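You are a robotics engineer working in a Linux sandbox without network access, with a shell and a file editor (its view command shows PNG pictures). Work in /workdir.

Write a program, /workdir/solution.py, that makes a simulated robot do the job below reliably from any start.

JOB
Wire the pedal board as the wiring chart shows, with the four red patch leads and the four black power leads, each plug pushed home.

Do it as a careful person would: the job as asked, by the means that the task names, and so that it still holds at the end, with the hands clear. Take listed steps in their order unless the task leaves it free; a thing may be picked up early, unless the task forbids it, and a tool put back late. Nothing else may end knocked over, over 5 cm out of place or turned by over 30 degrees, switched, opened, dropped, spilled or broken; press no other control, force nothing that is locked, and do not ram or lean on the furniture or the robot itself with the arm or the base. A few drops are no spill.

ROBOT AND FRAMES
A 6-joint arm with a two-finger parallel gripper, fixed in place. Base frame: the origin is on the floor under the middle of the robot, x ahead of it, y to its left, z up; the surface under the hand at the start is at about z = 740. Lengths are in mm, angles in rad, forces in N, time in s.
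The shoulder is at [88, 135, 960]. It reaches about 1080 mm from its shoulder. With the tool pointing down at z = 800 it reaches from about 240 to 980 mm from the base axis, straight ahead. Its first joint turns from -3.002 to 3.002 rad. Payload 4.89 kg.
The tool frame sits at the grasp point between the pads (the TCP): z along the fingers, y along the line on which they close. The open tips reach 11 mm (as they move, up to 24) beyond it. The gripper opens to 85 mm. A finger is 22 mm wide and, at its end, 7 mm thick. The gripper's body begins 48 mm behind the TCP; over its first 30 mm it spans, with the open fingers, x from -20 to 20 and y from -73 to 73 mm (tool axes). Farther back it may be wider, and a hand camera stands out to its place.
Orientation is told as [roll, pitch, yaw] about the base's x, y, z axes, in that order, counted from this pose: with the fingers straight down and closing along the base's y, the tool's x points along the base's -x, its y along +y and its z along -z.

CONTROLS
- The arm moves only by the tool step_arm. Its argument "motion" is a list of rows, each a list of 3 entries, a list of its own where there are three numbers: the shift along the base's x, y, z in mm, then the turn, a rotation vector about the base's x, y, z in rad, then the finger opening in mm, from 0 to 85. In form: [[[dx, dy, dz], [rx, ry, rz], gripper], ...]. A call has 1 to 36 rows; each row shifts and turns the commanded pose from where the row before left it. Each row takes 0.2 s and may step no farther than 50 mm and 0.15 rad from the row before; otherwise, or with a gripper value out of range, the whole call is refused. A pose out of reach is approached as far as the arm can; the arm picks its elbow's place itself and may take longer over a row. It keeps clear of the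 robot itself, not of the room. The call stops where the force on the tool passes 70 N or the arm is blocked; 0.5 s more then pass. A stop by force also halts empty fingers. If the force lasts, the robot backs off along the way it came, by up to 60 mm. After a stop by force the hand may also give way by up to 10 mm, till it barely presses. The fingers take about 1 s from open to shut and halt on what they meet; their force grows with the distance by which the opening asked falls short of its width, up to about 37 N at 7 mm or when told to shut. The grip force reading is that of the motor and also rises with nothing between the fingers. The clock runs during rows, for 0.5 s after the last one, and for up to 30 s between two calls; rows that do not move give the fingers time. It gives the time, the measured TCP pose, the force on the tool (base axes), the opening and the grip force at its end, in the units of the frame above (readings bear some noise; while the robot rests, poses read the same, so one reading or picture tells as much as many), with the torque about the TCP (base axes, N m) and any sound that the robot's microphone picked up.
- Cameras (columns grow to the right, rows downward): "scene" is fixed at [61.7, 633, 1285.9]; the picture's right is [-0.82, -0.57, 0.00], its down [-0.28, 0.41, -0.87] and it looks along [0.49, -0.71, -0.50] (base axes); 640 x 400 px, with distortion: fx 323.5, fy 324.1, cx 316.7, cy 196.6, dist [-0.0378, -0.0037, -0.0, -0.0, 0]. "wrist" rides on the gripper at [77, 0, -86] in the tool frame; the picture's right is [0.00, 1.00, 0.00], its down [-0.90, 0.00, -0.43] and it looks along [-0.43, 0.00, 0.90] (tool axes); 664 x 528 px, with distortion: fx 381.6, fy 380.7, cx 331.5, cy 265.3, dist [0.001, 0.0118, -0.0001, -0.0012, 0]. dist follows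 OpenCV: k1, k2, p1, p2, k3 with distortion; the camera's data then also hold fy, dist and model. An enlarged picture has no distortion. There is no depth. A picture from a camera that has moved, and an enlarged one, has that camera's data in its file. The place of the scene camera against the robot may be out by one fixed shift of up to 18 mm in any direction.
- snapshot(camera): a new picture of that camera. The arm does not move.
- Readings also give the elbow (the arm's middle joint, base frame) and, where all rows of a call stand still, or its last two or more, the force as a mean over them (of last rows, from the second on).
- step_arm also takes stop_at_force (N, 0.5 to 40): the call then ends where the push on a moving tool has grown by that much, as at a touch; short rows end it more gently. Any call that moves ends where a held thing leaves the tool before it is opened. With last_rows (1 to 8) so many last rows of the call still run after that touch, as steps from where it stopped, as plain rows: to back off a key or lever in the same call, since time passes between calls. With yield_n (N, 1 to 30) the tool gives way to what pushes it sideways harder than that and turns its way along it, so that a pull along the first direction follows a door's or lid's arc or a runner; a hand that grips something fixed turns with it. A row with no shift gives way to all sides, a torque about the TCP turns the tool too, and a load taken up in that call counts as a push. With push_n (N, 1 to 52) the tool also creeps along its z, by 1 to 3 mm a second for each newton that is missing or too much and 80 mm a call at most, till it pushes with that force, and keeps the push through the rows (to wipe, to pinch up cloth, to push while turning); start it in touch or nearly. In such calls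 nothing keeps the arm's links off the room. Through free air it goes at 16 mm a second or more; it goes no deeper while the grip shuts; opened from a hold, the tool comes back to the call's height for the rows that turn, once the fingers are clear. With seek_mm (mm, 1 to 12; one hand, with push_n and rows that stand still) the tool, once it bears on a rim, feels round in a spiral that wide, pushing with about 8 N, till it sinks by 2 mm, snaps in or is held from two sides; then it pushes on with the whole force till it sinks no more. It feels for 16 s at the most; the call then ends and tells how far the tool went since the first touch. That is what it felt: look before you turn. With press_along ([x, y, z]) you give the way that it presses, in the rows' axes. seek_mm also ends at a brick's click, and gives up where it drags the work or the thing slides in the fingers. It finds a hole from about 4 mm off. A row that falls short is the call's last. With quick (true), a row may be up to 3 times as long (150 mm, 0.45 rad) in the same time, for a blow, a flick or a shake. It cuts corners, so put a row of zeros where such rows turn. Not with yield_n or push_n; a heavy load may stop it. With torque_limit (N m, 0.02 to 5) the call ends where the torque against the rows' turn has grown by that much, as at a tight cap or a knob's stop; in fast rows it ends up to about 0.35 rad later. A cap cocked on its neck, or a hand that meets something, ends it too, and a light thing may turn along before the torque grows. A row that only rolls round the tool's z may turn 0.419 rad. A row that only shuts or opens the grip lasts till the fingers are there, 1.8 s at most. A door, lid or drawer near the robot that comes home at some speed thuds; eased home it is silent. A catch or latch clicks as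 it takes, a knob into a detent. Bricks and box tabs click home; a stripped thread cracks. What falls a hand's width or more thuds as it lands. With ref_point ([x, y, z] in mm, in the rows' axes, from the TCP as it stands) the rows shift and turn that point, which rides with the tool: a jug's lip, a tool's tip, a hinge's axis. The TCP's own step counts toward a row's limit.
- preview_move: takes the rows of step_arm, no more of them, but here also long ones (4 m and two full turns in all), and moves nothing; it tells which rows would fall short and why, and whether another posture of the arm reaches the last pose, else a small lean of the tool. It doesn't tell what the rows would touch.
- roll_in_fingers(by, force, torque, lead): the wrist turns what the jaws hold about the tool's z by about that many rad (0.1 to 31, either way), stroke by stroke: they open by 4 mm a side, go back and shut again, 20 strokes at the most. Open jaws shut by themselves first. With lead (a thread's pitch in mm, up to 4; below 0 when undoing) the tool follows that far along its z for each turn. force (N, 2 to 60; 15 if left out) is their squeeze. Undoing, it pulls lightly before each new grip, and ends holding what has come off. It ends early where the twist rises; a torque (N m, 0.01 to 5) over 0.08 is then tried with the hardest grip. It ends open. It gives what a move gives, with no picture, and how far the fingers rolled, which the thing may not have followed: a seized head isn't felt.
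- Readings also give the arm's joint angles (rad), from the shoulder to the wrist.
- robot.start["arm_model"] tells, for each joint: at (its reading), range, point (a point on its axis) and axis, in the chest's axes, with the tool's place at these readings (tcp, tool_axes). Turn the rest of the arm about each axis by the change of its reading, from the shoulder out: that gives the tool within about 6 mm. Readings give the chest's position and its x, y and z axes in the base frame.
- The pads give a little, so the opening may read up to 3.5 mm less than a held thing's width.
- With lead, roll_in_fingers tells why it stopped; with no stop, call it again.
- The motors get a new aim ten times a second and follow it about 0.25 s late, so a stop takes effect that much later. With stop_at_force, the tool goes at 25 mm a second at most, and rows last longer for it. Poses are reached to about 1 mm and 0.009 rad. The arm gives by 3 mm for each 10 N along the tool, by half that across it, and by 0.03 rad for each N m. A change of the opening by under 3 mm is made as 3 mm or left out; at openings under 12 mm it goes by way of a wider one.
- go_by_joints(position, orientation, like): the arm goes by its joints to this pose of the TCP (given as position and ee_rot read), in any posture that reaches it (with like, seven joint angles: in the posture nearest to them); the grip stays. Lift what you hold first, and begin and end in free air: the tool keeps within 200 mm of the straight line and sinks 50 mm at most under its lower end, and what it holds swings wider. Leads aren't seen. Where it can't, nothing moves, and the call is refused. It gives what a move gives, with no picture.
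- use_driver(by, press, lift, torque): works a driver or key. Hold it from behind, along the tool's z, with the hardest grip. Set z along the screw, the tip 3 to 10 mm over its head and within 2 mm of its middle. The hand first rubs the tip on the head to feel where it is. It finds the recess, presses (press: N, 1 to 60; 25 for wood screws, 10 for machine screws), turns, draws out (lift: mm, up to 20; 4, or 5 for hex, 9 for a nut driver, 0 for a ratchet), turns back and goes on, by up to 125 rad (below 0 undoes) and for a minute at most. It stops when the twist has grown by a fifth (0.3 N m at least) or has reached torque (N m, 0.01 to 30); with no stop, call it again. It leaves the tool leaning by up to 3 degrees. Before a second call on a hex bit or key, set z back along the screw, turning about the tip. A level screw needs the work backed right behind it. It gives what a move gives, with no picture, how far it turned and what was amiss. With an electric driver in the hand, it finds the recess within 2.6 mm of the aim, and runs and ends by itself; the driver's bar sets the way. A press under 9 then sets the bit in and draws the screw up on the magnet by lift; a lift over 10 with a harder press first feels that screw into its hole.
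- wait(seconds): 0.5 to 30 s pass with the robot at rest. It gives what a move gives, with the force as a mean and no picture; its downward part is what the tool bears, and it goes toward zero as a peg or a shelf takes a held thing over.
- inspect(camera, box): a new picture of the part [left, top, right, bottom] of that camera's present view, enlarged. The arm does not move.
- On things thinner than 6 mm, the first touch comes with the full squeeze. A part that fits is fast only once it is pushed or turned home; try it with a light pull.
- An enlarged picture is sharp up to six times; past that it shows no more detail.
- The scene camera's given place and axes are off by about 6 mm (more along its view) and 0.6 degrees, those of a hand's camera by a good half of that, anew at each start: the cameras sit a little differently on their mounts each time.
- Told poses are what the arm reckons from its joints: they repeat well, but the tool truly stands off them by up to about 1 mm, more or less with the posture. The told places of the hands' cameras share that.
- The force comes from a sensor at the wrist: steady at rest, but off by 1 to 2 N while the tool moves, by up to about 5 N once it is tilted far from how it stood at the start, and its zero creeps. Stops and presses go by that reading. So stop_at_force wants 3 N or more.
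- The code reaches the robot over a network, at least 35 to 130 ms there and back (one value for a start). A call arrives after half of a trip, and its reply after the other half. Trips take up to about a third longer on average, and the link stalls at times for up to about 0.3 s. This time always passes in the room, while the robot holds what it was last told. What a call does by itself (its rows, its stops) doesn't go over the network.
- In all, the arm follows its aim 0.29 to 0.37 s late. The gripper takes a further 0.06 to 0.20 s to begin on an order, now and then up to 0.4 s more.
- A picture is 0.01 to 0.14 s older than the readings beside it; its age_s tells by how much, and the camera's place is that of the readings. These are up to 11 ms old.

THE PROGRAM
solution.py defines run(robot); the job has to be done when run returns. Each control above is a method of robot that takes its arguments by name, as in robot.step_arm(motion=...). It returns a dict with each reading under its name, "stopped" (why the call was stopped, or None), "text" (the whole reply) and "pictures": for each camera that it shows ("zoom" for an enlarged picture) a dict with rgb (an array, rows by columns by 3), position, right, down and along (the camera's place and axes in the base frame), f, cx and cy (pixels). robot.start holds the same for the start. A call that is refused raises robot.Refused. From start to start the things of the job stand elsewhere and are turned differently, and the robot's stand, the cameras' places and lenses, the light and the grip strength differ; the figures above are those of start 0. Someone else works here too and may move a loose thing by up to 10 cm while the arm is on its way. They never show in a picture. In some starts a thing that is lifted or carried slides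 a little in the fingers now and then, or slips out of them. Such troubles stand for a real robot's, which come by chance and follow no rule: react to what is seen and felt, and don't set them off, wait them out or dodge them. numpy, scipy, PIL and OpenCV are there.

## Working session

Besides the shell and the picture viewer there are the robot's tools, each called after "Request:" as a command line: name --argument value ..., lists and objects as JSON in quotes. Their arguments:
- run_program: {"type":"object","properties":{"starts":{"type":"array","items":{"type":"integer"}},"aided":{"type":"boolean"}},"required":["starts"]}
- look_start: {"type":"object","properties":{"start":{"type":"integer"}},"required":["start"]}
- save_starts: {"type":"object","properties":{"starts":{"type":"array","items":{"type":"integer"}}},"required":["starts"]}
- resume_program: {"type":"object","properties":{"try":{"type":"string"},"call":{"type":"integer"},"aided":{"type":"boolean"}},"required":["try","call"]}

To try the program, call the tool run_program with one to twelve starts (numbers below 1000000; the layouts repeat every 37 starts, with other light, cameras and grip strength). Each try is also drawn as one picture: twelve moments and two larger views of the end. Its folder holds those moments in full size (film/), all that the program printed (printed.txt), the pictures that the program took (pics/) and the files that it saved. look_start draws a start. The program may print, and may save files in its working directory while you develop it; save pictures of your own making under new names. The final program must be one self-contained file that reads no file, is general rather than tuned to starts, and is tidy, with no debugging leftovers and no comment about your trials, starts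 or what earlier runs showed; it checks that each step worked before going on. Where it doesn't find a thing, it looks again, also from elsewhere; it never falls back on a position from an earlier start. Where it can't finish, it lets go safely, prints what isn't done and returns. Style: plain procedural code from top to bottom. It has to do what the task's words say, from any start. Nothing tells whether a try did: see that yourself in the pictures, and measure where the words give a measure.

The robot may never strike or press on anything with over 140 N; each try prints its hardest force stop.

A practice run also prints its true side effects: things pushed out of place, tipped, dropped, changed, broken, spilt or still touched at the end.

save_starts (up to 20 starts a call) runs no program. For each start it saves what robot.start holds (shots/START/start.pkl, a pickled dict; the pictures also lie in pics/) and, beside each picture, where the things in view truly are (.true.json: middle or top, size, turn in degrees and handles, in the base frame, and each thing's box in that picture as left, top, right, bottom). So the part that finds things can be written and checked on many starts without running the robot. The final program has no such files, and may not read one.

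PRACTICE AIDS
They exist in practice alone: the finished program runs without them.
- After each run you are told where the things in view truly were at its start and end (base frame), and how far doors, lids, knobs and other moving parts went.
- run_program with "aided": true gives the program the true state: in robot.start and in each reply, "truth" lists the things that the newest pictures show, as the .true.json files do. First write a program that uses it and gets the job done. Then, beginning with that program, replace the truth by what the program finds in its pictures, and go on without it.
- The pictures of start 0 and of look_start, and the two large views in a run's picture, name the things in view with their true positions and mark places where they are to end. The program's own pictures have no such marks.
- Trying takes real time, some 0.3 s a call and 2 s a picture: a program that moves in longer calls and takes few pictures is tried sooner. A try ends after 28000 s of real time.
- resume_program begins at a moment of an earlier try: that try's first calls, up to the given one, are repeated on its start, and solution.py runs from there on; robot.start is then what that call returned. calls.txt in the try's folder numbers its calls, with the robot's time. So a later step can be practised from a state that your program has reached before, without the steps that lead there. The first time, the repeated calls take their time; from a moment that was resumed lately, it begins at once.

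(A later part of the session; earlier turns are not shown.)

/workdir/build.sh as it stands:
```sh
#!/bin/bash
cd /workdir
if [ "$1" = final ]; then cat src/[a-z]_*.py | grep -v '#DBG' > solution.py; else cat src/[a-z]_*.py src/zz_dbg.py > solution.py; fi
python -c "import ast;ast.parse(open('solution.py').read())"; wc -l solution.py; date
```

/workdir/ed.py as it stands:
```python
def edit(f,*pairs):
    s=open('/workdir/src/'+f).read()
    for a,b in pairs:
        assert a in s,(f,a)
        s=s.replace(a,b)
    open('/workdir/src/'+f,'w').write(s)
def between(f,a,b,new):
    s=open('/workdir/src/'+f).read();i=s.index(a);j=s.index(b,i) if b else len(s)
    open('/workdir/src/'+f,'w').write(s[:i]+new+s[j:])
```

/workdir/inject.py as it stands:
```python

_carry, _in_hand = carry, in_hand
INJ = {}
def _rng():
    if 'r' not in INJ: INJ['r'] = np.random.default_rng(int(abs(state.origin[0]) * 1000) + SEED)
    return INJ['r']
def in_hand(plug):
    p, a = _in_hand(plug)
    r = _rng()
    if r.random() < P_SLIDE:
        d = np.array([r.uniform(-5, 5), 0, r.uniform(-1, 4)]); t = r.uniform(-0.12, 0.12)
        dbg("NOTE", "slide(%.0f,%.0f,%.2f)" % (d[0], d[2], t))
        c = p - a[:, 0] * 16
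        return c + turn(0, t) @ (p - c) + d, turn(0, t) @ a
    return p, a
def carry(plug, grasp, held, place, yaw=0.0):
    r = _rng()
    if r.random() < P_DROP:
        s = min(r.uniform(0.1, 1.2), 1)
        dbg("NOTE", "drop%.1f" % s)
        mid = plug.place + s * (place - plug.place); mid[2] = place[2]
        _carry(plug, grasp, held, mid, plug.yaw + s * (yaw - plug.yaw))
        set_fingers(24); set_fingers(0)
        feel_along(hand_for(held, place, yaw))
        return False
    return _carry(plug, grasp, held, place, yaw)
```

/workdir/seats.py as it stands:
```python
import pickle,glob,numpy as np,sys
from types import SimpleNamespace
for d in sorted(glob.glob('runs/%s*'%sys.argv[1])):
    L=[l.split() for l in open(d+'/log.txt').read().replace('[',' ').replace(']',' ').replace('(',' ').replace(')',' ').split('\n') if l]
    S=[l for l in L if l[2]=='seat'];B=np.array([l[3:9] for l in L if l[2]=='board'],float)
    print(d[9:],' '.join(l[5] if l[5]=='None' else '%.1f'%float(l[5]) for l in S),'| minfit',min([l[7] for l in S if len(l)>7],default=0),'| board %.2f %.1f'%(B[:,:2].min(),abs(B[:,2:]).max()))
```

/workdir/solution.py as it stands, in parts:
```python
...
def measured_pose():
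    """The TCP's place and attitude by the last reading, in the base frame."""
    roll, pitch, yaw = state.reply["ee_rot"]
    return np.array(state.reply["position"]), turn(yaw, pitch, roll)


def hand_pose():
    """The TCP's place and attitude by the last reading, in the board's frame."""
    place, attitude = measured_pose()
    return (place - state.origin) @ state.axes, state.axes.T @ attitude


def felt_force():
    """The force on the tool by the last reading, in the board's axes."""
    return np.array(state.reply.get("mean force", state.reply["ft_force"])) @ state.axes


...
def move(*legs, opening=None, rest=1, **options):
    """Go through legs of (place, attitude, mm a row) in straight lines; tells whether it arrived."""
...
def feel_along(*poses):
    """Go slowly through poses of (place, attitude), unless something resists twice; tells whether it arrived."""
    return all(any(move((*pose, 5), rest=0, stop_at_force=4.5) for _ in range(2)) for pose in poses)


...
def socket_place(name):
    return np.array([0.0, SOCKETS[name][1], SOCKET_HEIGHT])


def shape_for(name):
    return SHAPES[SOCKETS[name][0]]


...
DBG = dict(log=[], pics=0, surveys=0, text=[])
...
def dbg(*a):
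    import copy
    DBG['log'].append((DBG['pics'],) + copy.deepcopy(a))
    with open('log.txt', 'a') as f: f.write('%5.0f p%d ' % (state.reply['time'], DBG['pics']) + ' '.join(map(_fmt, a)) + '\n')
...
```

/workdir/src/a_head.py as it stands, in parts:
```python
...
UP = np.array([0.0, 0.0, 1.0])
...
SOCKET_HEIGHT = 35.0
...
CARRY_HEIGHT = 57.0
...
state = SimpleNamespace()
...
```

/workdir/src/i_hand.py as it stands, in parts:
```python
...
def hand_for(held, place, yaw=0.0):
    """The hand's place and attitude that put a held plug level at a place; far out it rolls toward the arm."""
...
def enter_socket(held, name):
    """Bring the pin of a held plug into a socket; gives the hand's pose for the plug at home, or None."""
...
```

View /tmp/m.png

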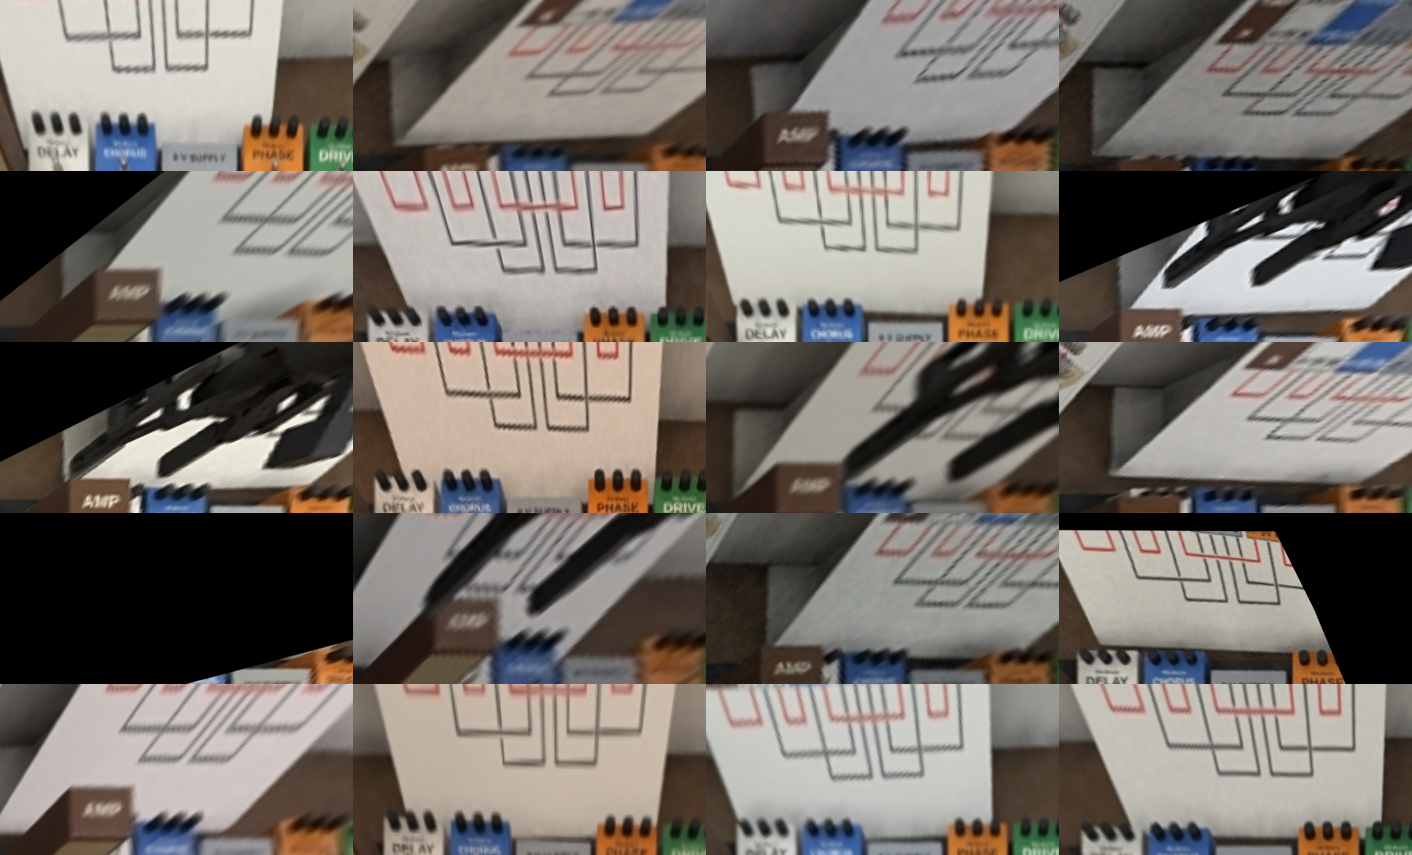

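```bash
cd /workdir && python - <<'EOF'
from ed import *
between('a_head.py','# Lengths and radii of a lead','BENCH_Z','''# Lengths and radii of a lead's parts. A plug's place is the middle of its body's front face; the fingers hold it so
# far behind that and lean back to keep the hand off the amp. Its pin goes in so far unresisted; pushed on, it dips.
SHAPES = {
    "red": SimpleNamespace(pin=30.0, body=30.0, sleeve=10.0, cable=285.0, pin_radius=3.2, radius=7.0,
                           sleeve_radii=(4.7, 3.1), cable_radius=2.5, hold=17.0, lean=-0.22, free=17.0, dip=1.0),
    "black": SimpleNamespace(pin=10.0, body=26.0, sleeve=10.0, cable=305.0, pin_radius=2.75, radius=5.75,
                             sleeve_radii=(4.4, 2.3), cable_radius=1.75, hold=16.0, lean=-0.14, free=5.0, dip=1.8),
}
''')
between('i_hand.py','def enter_socket','def recover_aim','''def enter_socket(held, name):
    """Bring the pin of a held plug into a socket; gives the hand's pose for the plug at home, or None."""
    shape = shape_for(name)
    home, attitude = hand_for(held, socket_place(name) + shape.dip * UP)
    mouth = home - [shape.pin, 0, 0]
    state.heard = ""
    feel_along((mouth - [4, 0, 0], attitude))
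    dbg("before", hand_pose()[0] - home, felt_force(), state.reply["stopped"] is not None)  #DBG
    move((mouth + [shape.free, 0, 0], attitude, 1.5), stop_at_force=5)
    if hand_pose()[0][0] < mouth[0] + 0.7 * shape.free:
        dbg("rim", hand_pose()[0] - home, felt_force())  #DBG
        move(rest=3, push_n=16, seek_mm=5, press_along=state.axes[:, 0].tolist())
        state.aim = measured_pose()
        dbg("seek", hand_pose()[0] - home, felt_force(), state.heard, state.reply["stopped"])  #DBG
        x, y, z = hand_pose()[0]
        if x < mouth[0] + 0.8 * shape.free and "snap" not in state.heard:
            state.unsure = not move(([mouth[0] - 10, y, z], attitude, 3), stop_at_force=20)
            feel_along(([mouth[0] - 10, y, z + CARRY_HEIGHT - SOCKET_HEIGHT], attitude))
            return None
        home[1:] = y, z
    return home, attitude


''')
EOF
grep -n -B1 -A3 "BENCH_Z = \|def recover_aim" src/a_head.py src/i_hand.py | head -30
./build.sh; (echo "SEED,P_SLIDE,P_DROP=1,0.3,0.1"; cat inject.py) >> solution.py; python -c "import solution"
```

```text
src/a_head.py-37-}
src/a_head.py:38:BENCH_Z = 740.0
src/a_head.py-39-SOCKET_HEIGHT = 35.0
src/a_head.py-40-HOME_DEPTH = 1.1        # how far beyond a socket's rim the body of a plug that is home ends
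src/a_head.py-41-PEDAL_HEIGHT = 56.0
--
src/i_hand.py-144-
src/i_hand.py:145:def recover_aim():
src/i_hand.py-146-    """After a push that was stopped, work out where the arm aims from the force that it still bears."""
src/i_hand.py-147-    move(rest=2)
src/i_hand.py-148-    place, attitude = measured_pose()
1299 solution.py
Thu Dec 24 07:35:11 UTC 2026
```

Request:
run_program --starts '[74,75,77,78,84,87,91,93]'

```text
start 74: the program ran to its end; ended at 968 s after 530 calls; force stops 0; side effects: none; picture: runs/026_start74/film.png
truly, at the start (base frame, mm): red patch lead middle [440.0, -735.0, 743.0]; red patch plug middle [542.0, -754.0, 747.0], turned -89.0 degrees; red patch plug middle [541.0, -712.0, 747.0], turned -89.0 degrees; black power lead middle [515.0, -656.0, 742.0]; black power plug middle [612.0, -673.0, 746.0], turned -88.0 degrees; black power plug middle [611.0, -631.0, 746.0], turned -88.0 degrees; black power lead middle [521.0, -579.0, 742.0]; black power plug middle [620.0, -588.0, 746.0], turned -83.0 degrees; black power plug middle [615.0, -546.0, 746.0], turned -83.0 degrees; red patch lead middle [475.0, -483.0, 743.0]; red patch plug middle [577.0, -497.0, 747.0], turned -86.0 degrees; red patch plug middle [575.0, -455.0, 747.0], turned -86.0 degrees; black power lead middle [502.0, -411.0, 742.0]; black power plug middle [601.0, -418.0, 746.0], turned -82.0 degrees; black power plug middle [595.0, -376.0, 746.0], turned -82.0 degrees; red patch lead middle [520.0, -304.0, 743.0]
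truly, at the end (base frame, mm): red patch lead middle [575.0, -661.0, 764.0]; red patch plug middle [675.0, -687.0, 775.0], turned -92.0 degrees; red patch plug middle [677.0, -645.0, 775.0], turned -92.0 degrees; black power lead middle [583.0, -579.0, 760.0]; black power plug middle [670.0, -614.0, 775.0], turned -92.0 degrees; black power plug middle [674.0, -513.0, 775.0], turned -92.0 degrees; black power lead middle [585.0, -618.0, 761.0]; black power plug middle [666.0, -717.0, 775.0], turned -93.0 degrees; black power plug middle [673.0, -543.0, 775.0], turned -92.0 degrees; red patch lead middle [595.0, -497.0, 760.0]; red patch plug middle [680.0, -583.0, 775.0], turned -93.0 degrees; red patch plug middle [687.0, -413.0, 775.0], turned -92.0 degrees; black power lead middle [584.0, -429.0, 758.0]; black power plug middle [676.0, -483.0, 775.0], turned -93.0 degrees; black power plug middle [680.0, -382.0, 775.0], turned -92.0 degrees; red patch lead middle [590.0, -327.0, 764.0]
All eight leads are wired as the chart shows, each plug home.

start 75: the program ran to its end; ended at 872 s after 439 calls; force stops 0; side effects: none; picture: runs/026_start75/film.png
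truly, at the start (base frame, mm): red patch lead middle [525.0, -763.0, 743.0]; red patch plug middle [629.0, -762.0, 747.0], turned -78.0 degrees; red patch plug middle [620.0, -721.0, 747.0], turned -78.0 degrees; black power lead middle [499.0, -590.0, 743.0]; black power lead middle [567.0, -569.0, 742.0]; black power plug middle [665.0, -586.0, 746.0], turned -87.0 degrees; black power plug middle [662.0, -544.0, 746.0], turned -87.0 degrees; red patch lead middle [552.0, -450.0, 743.0]; red patch plug middle [646.0, -492.0, 747.0], turned -102.0 degrees; red patch plug middle [655.0, -451.0, 747.0], turned -102.0 degrees; black power lead middle [572.0, -385.0, 742.0]; black power plug middle [667.0, -413.0, 746.0], turned -95.0 degrees; black power plug middle [670.0, -372.0, 746.0], turned -95.0 degrees; red patch lead middle [517.0, -293.0, 743.0]; red patch plug middle [616.0, -321.0, 747.0], turned -94.0 degrees; red patch plug middle [619.0, -280.0, 747.0], turned -94.0 degrees
truly, at the end (base frame, mm): red patch lead middle [614.0, -658.0, 764.0]; red patch plug middle [714.0, -682.0, 775.0], turned -91.0 degrees; red patch plug middle [715.0, -640.0, 775.0], turned -91.0 degrees; black power lead middle [617.0, -568.0, 762.0]; black power plug middle [708.0, -608.0, 775.0], turned -91.0 degrees; black power plug middle [710.0, -508.0, 775.0], turned -91.0 degrees; black power lead middle [629.0, -609.0, 758.0]; black power plug middle [705.0, -712.0, 774.0], turned -93.0 degrees; black power plug middle [710.0, -537.0, 775.0], turned -91.0 degrees; red patch lead middle [629.0, -491.0, 761.0]; red patch plug middle [717.0, -577.0, 775.0], turned -92.0 degrees; red patch plug middle [721.0, -408.0, 775.0], turned -91.0 degrees; black power lead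 middle [619.0, -426.0, 758.0]; black power plug middle [711.0, -477.0, 775.0], turned -92.0 degrees; black power plug middle [713.0, -377.0, 775.0], turned -91.0 degrees; red patch lead middle [622.0, -323.0, 764.0]
All eight leads are wired as the chart shows, each plug home.

start 77: the program ran to its end; ended at 953 s after 479 calls; force stops 0; side effects: none; picture: runs/026_start77/film.png
truly, at the start (base frame, mm): red patch lead middle [459.0, -781.0, 743.0]; red patch plug middle [557.0, -747.0, 747.0], turned -59.0 degrees; red patch plug middle [535.0, -711.0, 747.0], turned -59.0 degrees; black power lead middle [462.0, -611.0, 743.0]; black power plug middle [553.0, -633.0, 746.0], turned -85.0 degrees; black power plug middle [565.0, -594.0, 746.0], turned -90.0 degrees; black power lead middle [521.0, -606.0, 742.0]; black power plug middle [620.0, -623.0, 746.0], turned -88.0 degrees; black power plug middle [616.0, -581.0, 746.0], turned -89.0 degrees; red patch lead middle [467.0, -464.0, 743.0]; red patch plug middle [566.0, -495.0, 747.0], turned -96.0 degrees; red patch plug middle [570.0, -454.0, 747.0], turned -96.0 degrees; black power lead middle [508.0, -390.0, 742.0]; black power plug middle [606.0, -408.0, 746.0], turned -89.0 degrees; black power plug middle [605.0, -366.0, 746.0], turned -89.0 degrees; red patch lead middle [455.0, -315.0, 743.0]
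truly, at the end (base frame, mm): red patch lead middle [595.0, -649.0, 764.0]; red patch plug middle [697.0, -666.0, 775.0], turned -87.0 degrees; red patch plug middle [696.0, -624.0, 775.0], turned -88.0 degrees; black power lead middle [601.0, -614.0, 759.0]; black power plug middle [690.0, -697.0, 775.0], turned -88.0 degrees; black power plug middle [683.0, -523.0, 775.0], turned -87.0 degrees; black power lead middle [591.0, -549.0, 757.0]; black power plug middle [686.0, -594.0, 775.0], turned -88.0 degrees; black power plug middle [682.0, -493.0, 775.0], turned -87.0 degrees; red patch lead middle [598.0, -482.0, 764.0]; red patch plug middle [693.0, -562.0, 775.0], turned -88.0 degrees; red patch plug middle [686.0, -393.0, 775.0], turned -87.0 degrees; black power lead middle [585.0, -415.0, 758.0]; black power plug middle [680.0, -463.0, 775.0], turned -88.0 degrees; black power plug middle [676.0, -362.0, 775.0], turned -87.0 degrees; red patch lead middle [581.0, -315.0, 764.0]
All eight leads are wired as the chart shows, each plug home.

start 78: the program ran to its end; ended at 907 s after 466 calls; force stops 0; side effects: none; picture: runs/026_start78/film.png
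truly, at the start (base frame, mm): red patch lead middle [481.0, -791.0, 743.0]; red patch plug middle [581.0, -763.0, 747.0], turned -63.0 degrees; red patch plug middle [562.0, -725.0, 747.0], turned -63.0 degrees; black power lead middle [423.0, -576.0, 742.0]; black power plug middle [519.0, -600.0, 746.0], turned -92.0 degrees; black power plug middle [520.0, -559.0, 746.0], turned -92.0 degrees; black power lead middle [561.0, -625.0, 742.0]; black power plug middle [661.0, -627.0, 746.0], turned -79.0 degrees; black power plug middle [653.0, -586.0, 746.0], turned -79.0 degrees; red patch lead middle [503.0, -471.0, 743.0]; red patch plug middle [605.0, -491.0, 747.0], turned -89.0 degrees; red patch plug middle [605.0, -449.0, 747.0], turned -89.0 degrees; black power lead middle [533.0, -332.0, 742.0]; black power plug middle [623.0, -373.0, 746.0], turned -102.0 degrees; black power plug middle [632.0, -332.0, 746.0], turned -102.0 degrees; red patch lead middle [453.0, -310.0, 745.0]
truly, at the end (base frame, mm): red patch lead middle [598.0, -641.0, 764.0]; red patch plug middle [699.0, -662.0, 775.0], turned -90.0 degrees; red patch plug middle [698.0, -620.0, 775.0], turned -90.0 degrees; black power lead middle [596.0, -537.0, 760.0]; black power plug middle [690.0, -589.0, 775.0], turned -90.0 degrees; black power plug middle [690.0, -488.0, 775.0], turned -90.0 degrees; black power lead middle [605.0, -607.0, 758.0]; black power plug middle [690.0, -693.0, 775.0], turned -90.0 degrees; black power plug middle [690.0, -518.0, 775.0], turned -89.0 degrees; red patch lead middle [607.0, -474.0, 763.0]; red patch plug middle [698.0, -558.0, 775.0], turned -90.0 degrees; red patch plug middle [697.0, -389.0, 775.0], turned -89.0 degrees; black power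 lead middle [596.0, -406.0, 757.0]; black power plug middle [689.0, -458.0, 775.0], turned -90.0 degrees; black power plug middle [689.0, -357.0, 775.0], turned -90.0 degrees; red patch lead middle [596.0, -305.0, 764.0]
All eight leads are wired as the chart shows, each plug home.

start 84: the program ran to its end; ended at 1065 s after 571 calls; force stops 0; side effects: none; picture: runs/026_start84/film.png
truly, at the start (base frame, mm): red patch lead middle [494.0, -662.0, 743.0]; red patch plug middle [558.0, -743.0, 747.0], turned -130.0 degrees; red patch plug middle [585.0, -711.0, 747.0], turned -130.0 degrees; black power lead middle [505.0, -600.0, 742.0]; black power plug middle [595.0, -649.0, 746.0], turned -110.0 degrees; black power plug middle [600.0, -610.0, 746.0], turned -110.0 degrees; black power lead middle [524.0, -538.0, 742.0]; black power plug middle [615.0, -571.0, 746.0], turned -97.0 degrees; black power plug middle [625.0, -530.0, 746.0], turned -93.0 degrees; red patch lead middle [483.0, -468.0, 743.0]; red patch plug middle [583.0, -495.0, 747.0], turned -93.0 degrees; red patch plug middle [586.0, -453.0, 747.0], turned -93.0 degrees; black power lead middle [512.0, -382.0, 742.0]; black power plug middle [605.0, -417.0, 746.0], turned -99.0 degrees; black power plug middle [611.0, -376.0, 746.0], turned -99.0 degrees; red patch lead middle [479.0, -317.0, 743.0]
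truly, at the end (base frame, mm): red patch lead middle [588.0, -661.0, 765.0]; red patch plug middle [690.0, -678.0, 775.0], turned -87.0 degrees; red patch plug middle [688.0, -636.0, 775.0], turned -88.0 degrees; black power lead middle [588.0, -574.0, 761.0]; black power plug middle [678.0, -605.0, 775.0], turned -87.0 degrees; black power plug middle [674.0, -505.0, 776.0], turned -84.0 degrees; black power lead middle [603.0, -602.0, 767.0]; black power plug middle [683.0, -709.0, 775.0], turned -88.0 degrees; black power plug middle [674.0, -535.0, 775.0], turned -87.0 degrees; red patch lead middle [591.0, -493.0, 765.0]; red patch plug middle [685.0, -574.0, 775.0], turned -88.0 degrees; red patch plug middle [678.0, -405.0, 775.0], turned -87.0 degrees; black power lead middle [576.0, -427.0, 764.0]; black power plug middle [673.0, -474.0, 775.0], turned -88.0 degrees; black power plug middle [668.0, -374.0, 775.0], turned -87.0 degrees; red patch lead middle [573.0, -326.0, 764.0]
All eight leads are wired as the chart shows, each plug home.

start 87: the program ran to its end; ended at 837 s after 434 calls; force stops 0; side effects: none; picture: runs/026_start87/film.png
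truly, at the start (base frame, mm): red patch lead middle [508.0, -829.0, 743.0]; red patch plug middle [606.0, -795.0, 747.0], turned -59.0 degrees; red patch plug middle [585.0, -759.0, 747.0], turned -59.0 degrees; black power lead middle [449.0, -659.0, 742.0]; black power plug middle [546.0, -682.0, 746.0], turned -92.0 degrees; black power plug middle [547.0, -640.0, 746.0], turned -92.0 degrees; black power lead middle [563.0, -625.0, 742.0]; black power plug middle [637.0, -695.0, 746.0], turned -100.0 degrees; black power plug middle [644.0, -654.0, 746.0], turned -100.0 degrees; red patch lead middle [512.0, -542.0, 743.0]; red patch plug middle [616.0, -544.0, 747.0], turned -79.0 degrees; red patch plug middle [608.0, -502.0, 747.0], turned -79.0 degrees; black power lead middle [515.0, -439.0, 742.0]; black power plug middle [612.0, -460.0, 746.0], turned -90.0 degrees; black power plug middle [612.0, -418.0, 746.0], turned -90.0 degrees; red patch lead middle [498.0, -360.0, 743.0]
truly, at the end (base frame, mm): red patch lead middle [590.0, -702.0, 764.0]; red patch plug middle [691.0, -722.0, 775.0], turned -89.0 degrees; red patch plug middle [690.0, -680.0, 775.0], turned -89.0 degrees; black power lead middle [596.0, -665.0, 762.0]; black power plug middle [683.0, -753.0, 775.0], turned -89.0 degrees; black power plug middle [680.0, -578.0, 775.0], turned -89.0 degrees; black power lead middle [591.0, -579.0, 763.0]; black power plug middle [681.0, -649.0, 775.0], turned -89.0 degrees; black power plug middle [679.0, -548.0, 775.0], turned -89.0 degrees; red patch lead middle [596.0, -535.0, 763.0]; red patch plug middle [689.0, -617.0, 775.0], turned -89.0 degrees; red patch plug middle [685.0, -448.0, 775.0], turned -88.0 degrees; black power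 lead middle [584.0, -468.0, 757.0]; black power plug middle [678.0, -518.0, 775.0], turned -89.0 degrees; black power plug middle [676.0, -417.0, 775.0], turned -89.0 degrees; red patch lead middle [582.0, -367.0, 764.0]
All eight leads are wired as the chart shows, each plug home.

start 91: the program ran to its end; ended at 952 s after 493 calls; force stops 0; side effects: none; picture: runs/026_start91/film.png
truly, at the start (base frame, mm): red patch lead middle [523.0, -731.0, 743.0]; red patch plug middle [626.0, -740.0, 747.0], turned -83.0 degrees; red patch plug middle [621.0, -699.0, 747.0], turned -83.0 degrees; black power lead middle [431.0, -599.0, 742.0]; black power plug middle [527.0, -612.0, 746.0], turned -110.0 degrees; black power lead middle [456.0, -535.0, 742.0]; black power plug middle [555.0, -525.0, 746.0], turned -96.0 degrees; red patch lead middle [483.0, -458.0, 743.0]; red patch plug middle [583.0, -486.0, 747.0], turned -94.0 degrees; red patch plug middle [586.0, -444.0, 747.0], turned -94.0 degrees; black power lead middle [544.0, -353.0, 742.0]; black power plug middle [639.0, -378.0, 746.0], turned -93.0 degrees; black power plug middle [641.0, -336.0, 746.0], turned -92.0 degrees; red patch lead middle [465.0, -287.0, 743.0]; red patch plug middle [562.0, -323.0, 747.0], turned -98.0 degrees; red patch plug middle [569.0, -285.0, 747.0], turned -100.0 degrees
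truly, at the end (base frame, mm): red patch lead middle [585.0, -667.0, 761.0]; red patch plug middle [685.0, -692.0, 775.0], turned -91.0 degrees; red patch plug middle [686.0, -650.0, 775.0], turned -92.0 degrees; black power lead middle [591.0, -632.0, 764.0]; black power plug middle [676.0, -722.0, 775.0], turned -92.0 degrees; black power plug middle [680.0, -548.0, 775.0], turned -91.0 degrees; black power lead middle [586.0, -566.0, 758.0]; black power plug middle [678.0, -618.0, 775.0], turned -92.0 degrees; black power plug middle [681.0, -518.0, 775.0], turned -91.0 degrees; red patch lead middle [599.0, -501.0, 763.0]; red patch plug middle [687.0, -587.0, 775.0], turned -92.0 degrees; red patch plug middle [692.0, -418.0, 775.0], turned -91.0 degrees; black power lead middle [589.0, -437.0, 760.0]; black power plug middle [681.0, -487.0, 775.0], turned -92.0 degrees; black power plug middle [685.0, -387.0, 775.0], turned -92.0 degrees; red patch lead middle [593.0, -333.0, 764.0]
All eight leads are wired as the chart shows, each plug home.

start 93: the program ran to its end; ended at 1317 s after 709 calls; force stops 0; side effects: none; picture: runs/026_start93/film.png
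truly, at the start (base frame, mm): red patch lead middle [496.0, -730.0, 743.0]; red patch plug middle [600.0, -739.0, 747.0], turned -83.0 degrees; red patch plug middle [595.0, -697.0, 747.0], turned -83.0 degrees; black power lead middle [588.0, -717.0, 748.0]; black power plug middle [681.0, -683.0, 746.0], turned -53.0 degrees; black power plug middle [656.0, -650.0, 746.0], turned -53.0 degrees; black power lead middle [588.0, -583.0, 742.0]; black power plug middle [687.0, -582.0, 746.0], turned -77.0 degrees; black power plug middle [677.0, -541.0, 746.0], turned -77.0 degrees; red patch lead middle [529.0, -466.0, 743.0]; red patch plug middle [629.0, -491.0, 747.0], turned -93.0 degrees; red patch plug middle [631.0, -449.0, 747.0], turned -93.0 degrees; black power lead middle [570.0, -394.0, 742.0]; black power plug middle [666.0, -415.0, 746.0], turned -90.0 degrees; black power plug middle [667.0, -373.0, 746.0], turned -90.0 degrees; red patch lead middle [542.0, -322.0, 743.0]
truly, at the end (base frame, mm): red patch lead middle [633.0, -689.0, 765.0]; red patch plug middle [734.0, -714.0, 775.0], turned -91.0 degrees; red patch plug middle [735.0, -672.0, 775.0], turned -92.0 degrees; black power lead middle [640.0, -610.0, 758.0]; black power plug middle [727.0, -640.0, 775.0], turned -91.0 degrees; black power plug middle [730.0, -540.0, 775.0], turned -90.0 degrees; black power lead middle [643.0, -645.0, 760.0]; black power plug middle [724.0, -744.0, 775.0], turned -92.0 degrees; black power plug middle [729.0, -569.0, 775.0], turned -92.0 degrees; red patch lead middle [648.0, -523.0, 763.0]; red patch plug middle [736.0, -609.0, 775.0], turned -92.0 degrees; red patch plug middle [741.0, -440.0, 775.0], turned -91.0 degrees; black power lead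 middle [639.0, -458.0, 758.0]; black power plug middle [731.0, -509.0, 775.0], turned -92.0 degrees; black power plug middle [733.0, -408.0, 774.0], turned -92.0 degrees; red patch lead middle [642.0, -354.0, 764.0]
All eight leads are wired as the chart shows, each plug home.
```

```bash
cd /workdir; python summ.py 026; python seats.py 026 | awk '{printf "%s ",$1; for(i=NF-22;i<=NF;i++) printf "%s ",$i; print ""}'
```

```text
026_start74  0:Dr9/slide(2,3,-0.00)/s 1:Su1/s 2:Su3/slide(3,-1,0.06)+ 3:Ch9/s 4:PhO+ 5:ChI/sw/slide(-3,3,0.00)/s1-----/GAP CHORUS IN 7.0+ 7:ChO/sw-+ 8:DeI/s-8+ 9:Su2+ 10:Ph9/drop1.0 11:Ph9/sw+ 12:PhI+/BOARDMOVED 13:DrO/s-10+/BOARDMOVED 14:Su4/drop0.7 15:De9/s 16:Su4/fit0.42/SIDE 17:Su4/fit0.41/ASIDEc/w2.0 18:Su4/sw/s 19:DeO/s-9+ 20:AmI+/BOARDMOVED END16 OK
026_start75  0:Su3/s 1:Ch9/s 2:Dr9/slide(3,1,0.03)+ 3:Su1/s 4:PhO/s-8+ 5:ChI/sw/slide(1,-1,0.05)/s-6+ 6:ChO+ 7:DeI/sw/slide(-5,1,0.08)/s-11+ 8:Su2/sw/slide(-3,2,-0.01)/s 9:Ph9/s 10:PhI+ 11:DrO/slide(-4,1,-0.09)/drop1.0 12:DrO/SIDE/s-7+ 13:Su4/s 14:De9/s 15:DeO+ 16:AmI/slide(2,4,0.11)/s-9-+ END16 OK
026_start77  0:Ch9/s 1:Su3/s 2:Su2/s 3:Ph9/s 4:Su1/ASIDEc/w1.9 5:Dr9/slide(-3,3,0.03)/s 6:Su1/s 7:PhO-+/BOARDMOVED 8:ChI/sw-+ 9:ChO/slide(-2,0,-0.07)/s-15+ 10:DeI/s-9+ 11:PhI/s-9+ 12:DrO/slide(2,1,-0.11)/s-19 13:DrO/sw/s-5+ 14:Su4/s-2+ 15:De9/s 16:DeO/s-8+ 17:AmI/drop0.7 18:AmI/s-9+ END16 OK
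026_start78  0:Su3/slide(2,1,0.10)+ 1:Ch9/s 2:DeI+ 3:ChO/s-9+ 4:Su1+ 5:Dr9/s 6:PhO/s-10+ 7:ChI/sw+ 8:Su2/slide(-0,1,0.11)/drop0.6 9:Su2/sw/slide(-4,2,-0.09)/s-6 10:Su2/s 11:Ph9/sw/s-1+ 12:PhI+ 13:DrO/s-9+ 14:Su4/sw/s 15:De9+ 16:DeO/slide(-1,3,0.01)/s-8-+ 17:AmI/s-9+ END16 OK
026_start84  0:Su3/s 1:Ch9/s 2:ChO/s-8+ 3:DeI/s-9+ 4:Dr9/s-3+ 5:Su1/s 6:PhO/s-9+ 7:ChI/sw+ 8:Su2/drop0.6 9:Su2/fit0.34 10:Ph9/sw/s 11:Su2/fit0.26 12:Su2/fit0.28 13:Su2/fit0.34 14:PhI+ 15:DrO/slide(-1,3,0.04)/s-9-+ 16:Su4+ 17:De9/s 18:DeO/s-8+ 19:AmI/s-7-+ 20:Su2/fit0.42/ASIDE 21:Su2/fit0.41/sw/slide(3,1,-0.06)----- 23:Su2/fit0.36 24:Su2/ASIDEc/blk4 25:Su2/slide(1,1,-0.02)/s-2---+ END16 OK
026_start87  0:Su3/s 1:Ch9/s 2:ChO-+ 3:DeI/slide(1,-0,-0.09)/s-9+ 4:PhO-+ 5:ChI/sw+ 6:Su2/s 7:Ph9/s/BOARDMOVED 8:Su1/drop1.0 9:Su1/s 10:Dr9/s 11:PhI/s-9+ 12:DrO+ 13:Su4/s 14:De9/s 15:AmI+ 16:DeO/sw/s-9+ END16 OK
026_start91  0:PhI/s-9+ 1:DrO/slide(-0,1,0.04)/s-1+ 2:Su1/slide(-3,0,-0.02)/s 3:Dr9/sw/s 4:Su2/s 5:Ph9/sw/slide(4,1,0.06)+ 6:PhO/drop0.3 7:PhO/sw/s-9-+ 8:ChI+ 9:Su3/drop0.6 10:Ch9/s 11:Su3/fit0.37 12:Su3/fit0.42/ASIDE 13:Su3/s-4-+ 14:ChO/slide(5,1,-0.08)/s-12---+ 15:DeI/sw+ 16:Su4/s 17:De9+ 18:DeO/s-6+ 19:AmI+ END16 OK
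026_start93  0:Dr9/slide(-3,-0,0.06)/s/BOARDMOVED 1:Su1/slide(1,1,-0.11)-+ 2:Su2/s 3:Ph9/drop0.3 4:Ph9/ASIDE 5:Ph9/sw/slide(2,3,-0.09)/s-1---+ 6:PhO/slide(4,3,-0.09)/drop0.8 7:PhI/sw/slide(1,1,-0.08)/s-16-----/BOARDMOVED/GAP PHASE IN 3.2+/GAP SUPPLY 1 1.8 9:DrO/slide(-1,-0,0.08)/s-28 10:DrO/ASIDE/slide(2,0,-0.00) 11:DrO/sw/s-9+ 12:PhO/SIDE/slide(-3,1,0.12)/s-33 13:PhO/sw/s-10+ 14:ChI+ 15:Su3/s 16:Ch9/slide(-3,-1,-0.08)/s-6/BOARDMOVED 17:Ch9/slide(5,3,-0.08)-----/GAP CHORUS 9V 6.5-+ 19:ChO/slide(1,2,-0.02)/s-8+ 20:DeI/sw+ 21:Su4+ 22:De9+ 23:DeO/s-8+ 24:AmI/drop0.6 25:AmI/s-7+ END16 OK
start74 0.5 0.5 0.5 0.8 0.2 0.0 0.5 0.2 -0.2 0.0 0.5 0.5 0.5 0.8 0.5 1.0 | minfit 0.57 | board 0.96 1.7 
start75 0.8 1.5 1.5 1.8 1.5 1.2 1.2 1.5 1.8 1.5 2.0 1.8 2.0 2.2 2.0 1.8 | minfit 0.54 | board 0.97 0.7 
start77 0.5 0.5 0.8 0.2 0.5 0.5 0.8 0.5 0.8 0.5 0.8 1.0 0.8 1.0 1.0 1.0 | minfit 0.55 | board 0.97 1.8 
start78 1.5 1.2 1.2 1.2 1.0 1.2 1.2 0.8 1.2 1.2 1.0 1.2 1.2 1.2 1.2 1.5 | minfit 0.57 | board 0.96 0.5 
start84 1.2 1.2 1.0 1.8 1.0 0.5 1.8 1.2 1.2 1.0 1.2 1.2 1.2 1.2 1.2 1.0 | minfit 0.53 | board 0.95 0.5 
start87 0.8 0.8 1.0 1.2 1.2 1.2 0.5 1.0 1.0 0.8 0.8 0.8 1.0 1.0 1.0 1.0 | minfit 0.57 | board 0.96 1.1 
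start91 2.0 1.5 1.5 1.2 1.2 1.0 1.5 1.0 1.5 1.2 1.5 1.2 1.8 1.5 1.5 1.8 | minfit 0.56 | board 0.97 0.7 
start93 0.8 0.5 0.2 0.8 1.0 0.5 1.0 1.0 0.8 1.0 0.5 1.2 1.5 1.8 1.8 1.5 | minfit 0.57 | board 0.95 7.7 
```

```bash
cd /workdir && grep -h -A1 ' rim ' runs/026_start{77,78,84,87}/log.txt | grep -v '^--' | cut -c1-75 | paste - - | awk -F'[][]' '{split($2,a," "); if (a[1]<-13) print}' | cut -c1-150 | head -30; grep -n -A22 'JOB.*CHORUS IN' runs/026_start74/log.txt | grep -v seat | cut -c1-150 | head -24
```

```text
  460 p40 rim [-21.37   0.36   0.34] [ 1.1   0.05 -0.7 ]	  475 p40 seek [-15.08  -0.11   0.44] [-7.95  0.   -0.78]  stopped in row 3
  517 p44 rim [-27.5    0.43  -0.92] [ 0.89 -0.24 -0.9 ]	  521 p44 seek [-8.88  0.62 -0.62] [-5.04 -0.44 -1.05]  stopped in row 3: i
  567 p48 rim [-27.21  -0.51  -0.65] [ 0.08 -0.5  -1.8 ]	  573 p48 seek [-8.77 -0.11 -0.05] [-4.39  0.85 -1.93]  stopped in row 3: i
  617 p52 rim [-27.19  -0.36  -0.58] [-1.3  -0.04 -0.7 ]	  622 p52 seek [-18.71  -0.93   4.82] [-7.84  1.05  0.17]  stopped in row 3
  671 p56 rim [-28.88  -0.29   0.  ] [-0.31 -0.19 -0.9 ]	  680 p56 seek [-4.94 -0.03 -0.6 ] [-8.19 -0.55 -0.4 ]  stopped in row 3: i
  829 p68 rim [-23.17   0.48  -1.53] [ 1.69 -0.27 -4.2 ]	  835 p68 seek [-8.27  0.33 -0.43] [-7.08 -0.38 -1.66]  stopped in row 3: i
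  913 p76 rim [-26.7   -0.11  -0.35] [ 1.31  0.14 -1.1 ]	  918 p76 seek [-9.06  0.42  0.25] [-5.07 -0.53 -0.87]  stopped in row 3: i
  194 p16 rim [-22.85  -0.27  -0.35] [ 0.   0.3 -0.2]	  198 p16 seek [-9.45 -0.13  0.15] [-5.62 -0.09 -0.1 ]  stopped in row 3: i
  331 p28 rim [-21.08   0.02  -0.31] [ 0.89 -2.5  -0.6 ]	  335 p28 seek [-9.68 -1.23  0.59] [-5.94 -0.03 -0.05]  stopped in row 3: i
  675 p56 rim [-22.95  -0.07  -0.94] [ 2.   -0.81 -2.9 ]	  680 p56 seek [-9.05 -1.23 -0.04] [-5.59 -0.08 -1.39]  stopped in row 3: i
  816 p68 rim [-28.19  -0.45   0.07] [ 0.2  0.3 -0.3]	  821 p68 seek [-8.49 -0.63  2.97] [-6.93  0.49  1.67]  stopped in row 3: i
  868 p72 rim [-22.98  -0.16  -0.45] [ 2.3  -0.81 -3.4 ]	  872 p72 seek [-8.88  0.27  0.15] [-5.52 -0.47  0.04]  stopped in row 3: i
  148 p12 rim [-22.37  -0.22  -0.42] [-0.31 -0.19 -1.1 ]	  153 p12 seek [-8.34 -0.03  0.18] [-6.46 -0.08 -1.63]  stopped in row 3: i
  195 p16 rim [-26.02  -0.62  -0.93] [-0.07  0.6  -0.8 ]	  202 p16 seek [-9.07  0.04 -0.43] [-6.81 -0.59 -1.32]  stopped in row 3: i
  345 p28 rim [-26.54  -0.27  -1.2 ] [-0.51 -0.18 -2.9 ]	  351 p28 seek [-9.34 -0.83 -1.3 ] [-5.25  0.88 -2.54]  stopped in row 3: i
  617 p64 rim [-20.67   0.06   0.04] [-0.01 -0.2   0.  ]	  621 p64 seek [-9.22 -1.44  2.64] [-8.22  0.99  0.41]  stopped in row 3: i
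  765 p76 rim [-23.95  -0.27  -1.17] [ 0.33  0.69 -1.7 ]	  772 p76 seek [-7.82  0.13  0.03] [-7.92 -0.15 -1.12]  stopped in row 3: i
  816 p80 rim [-26.4   -0.28  -1.08] [-0.98  0.44 -1.9 ]	  822 p80 seek [-7.47 -0.11 -0.28] [-5.52 -0.17 -2.63]  stopped in row 3: i
  189 p16 rim [-22.28  -0.23   1.11] [-0.2 -0.1 -0.4]	  200 p16 seek [-9.18 -0.18  0.01] [-7.53 -0.25 -0.19]  stopped in row 3: i
  562 p48 rim [-26.1    0.48  -1.06] [ 0.09 -0.5  -0.8 ]	  567 p48 seek [-8.81 -0.28 -0.36] [-4.44 -0.12 -2.89]  stopped in row 3: i
  797 p68 rim [-26.86   0.06  -0.7 ] [ 0.7  -0.21 -1.4 ]	  802 p68 seek [-9.05  0.5   0.2 ] [-3.89  0.02 -2.71]  stopped in row 3: i
64:  251 p22 JOB <red [-105.2   49.3    7. ] y0.72 p0.00 > CHORUS IN
65-  257 p24 close <red [-105.2   49.3    7. ] y0.72 p0.00 > <red [-105.6   49.2    7.4] y0.72 p0.00 > 0.73
66-  257 p24 crowded -2.46
67-  264 p24 down 0.00 [14.98 13.26  0.  ] [0.05 0.15 0.92] [-0.29 -0.21  2.6 ] False
68-  268 p24 grip 14.00 23.70 [1.11 0.29 0.13]
69-  268 p24 NOTE slide(-3,3,0.00)
70-  276 p24 carried 0.00 True 14.00 [ 0.95 -1.16 -0.1 ] None
71-  277 p24 before [-34.42  -0.5   -0.  ] [ 1.34 -0.85  0.3 ] False
72-  280 p24 rim [-19.7   -0.69   0.5 ] [0.79 0.33 1.3 ]
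73-  285 p24 seek [ 0.8  -0.34  2.3 ] [-6.1  -0.34  1.38]  stopped in row 3: it sank and bears again, or is held from two sides; the commanded pose is
74-  287 p24 push CHORUS IN [ 2.3   0.06 -0.5 ] [-13.87   1.88  -0.19] (-0.04 0.32 0.06)  False
75-  289 p24 push CHORUS IN [ 2.31 -0.1   0.2 ] [-15.22   1.52   2.01] (0.06 0.39 0.04)  False
76-  292 p24 push CHORUS IN [2.7  0.12 0.3 ] [-16.89   0.76   2.62] (0.03 0.27 0.03)  False
77-  294 p24 push CHORUS IN [ 2.1  -0.02 -0.5 ] [-22.53   3.36   3.46] (0.08 0.48 0.05)  False
78-  297 p24 push CHORUS IN [ 2.41 -0.09  0.4 ] [-22.14   2.32   1.42] (0.13 0.40 0.06)  False
79-  298 p24 pressed [ 2.41  0.   -0.1 ] [-19.14   2.33   2.35] 
80-  311 p24 board (0.97 0.97) [ 0.48 -0.38] [ 0.3  -0.49]
81-  311 p26 SURVEY 6 8 (4 3 3 3 19 15 8 9) .
```

```bash
cd /workdir && python - <<'EOF'
from ed import *
edit('i_hand.py',('''    move((mouth + [shape.free, 0, 0], attitude, 1.5), stop_at_force=5)
''','''    move((mouth + [5, 0, 0], attitude, 1.5), stop_at_force=5)
    if 3.5 < hand_pose()[0][0] - mouth[0] < 0.7 * shape.free:
        move((mouth + [shape.free, 0, 0], attitude, 3), stop_at_force=11)
'''))
EOF
./build.sh
```

```text
1301 solution.py
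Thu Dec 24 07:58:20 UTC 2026
```

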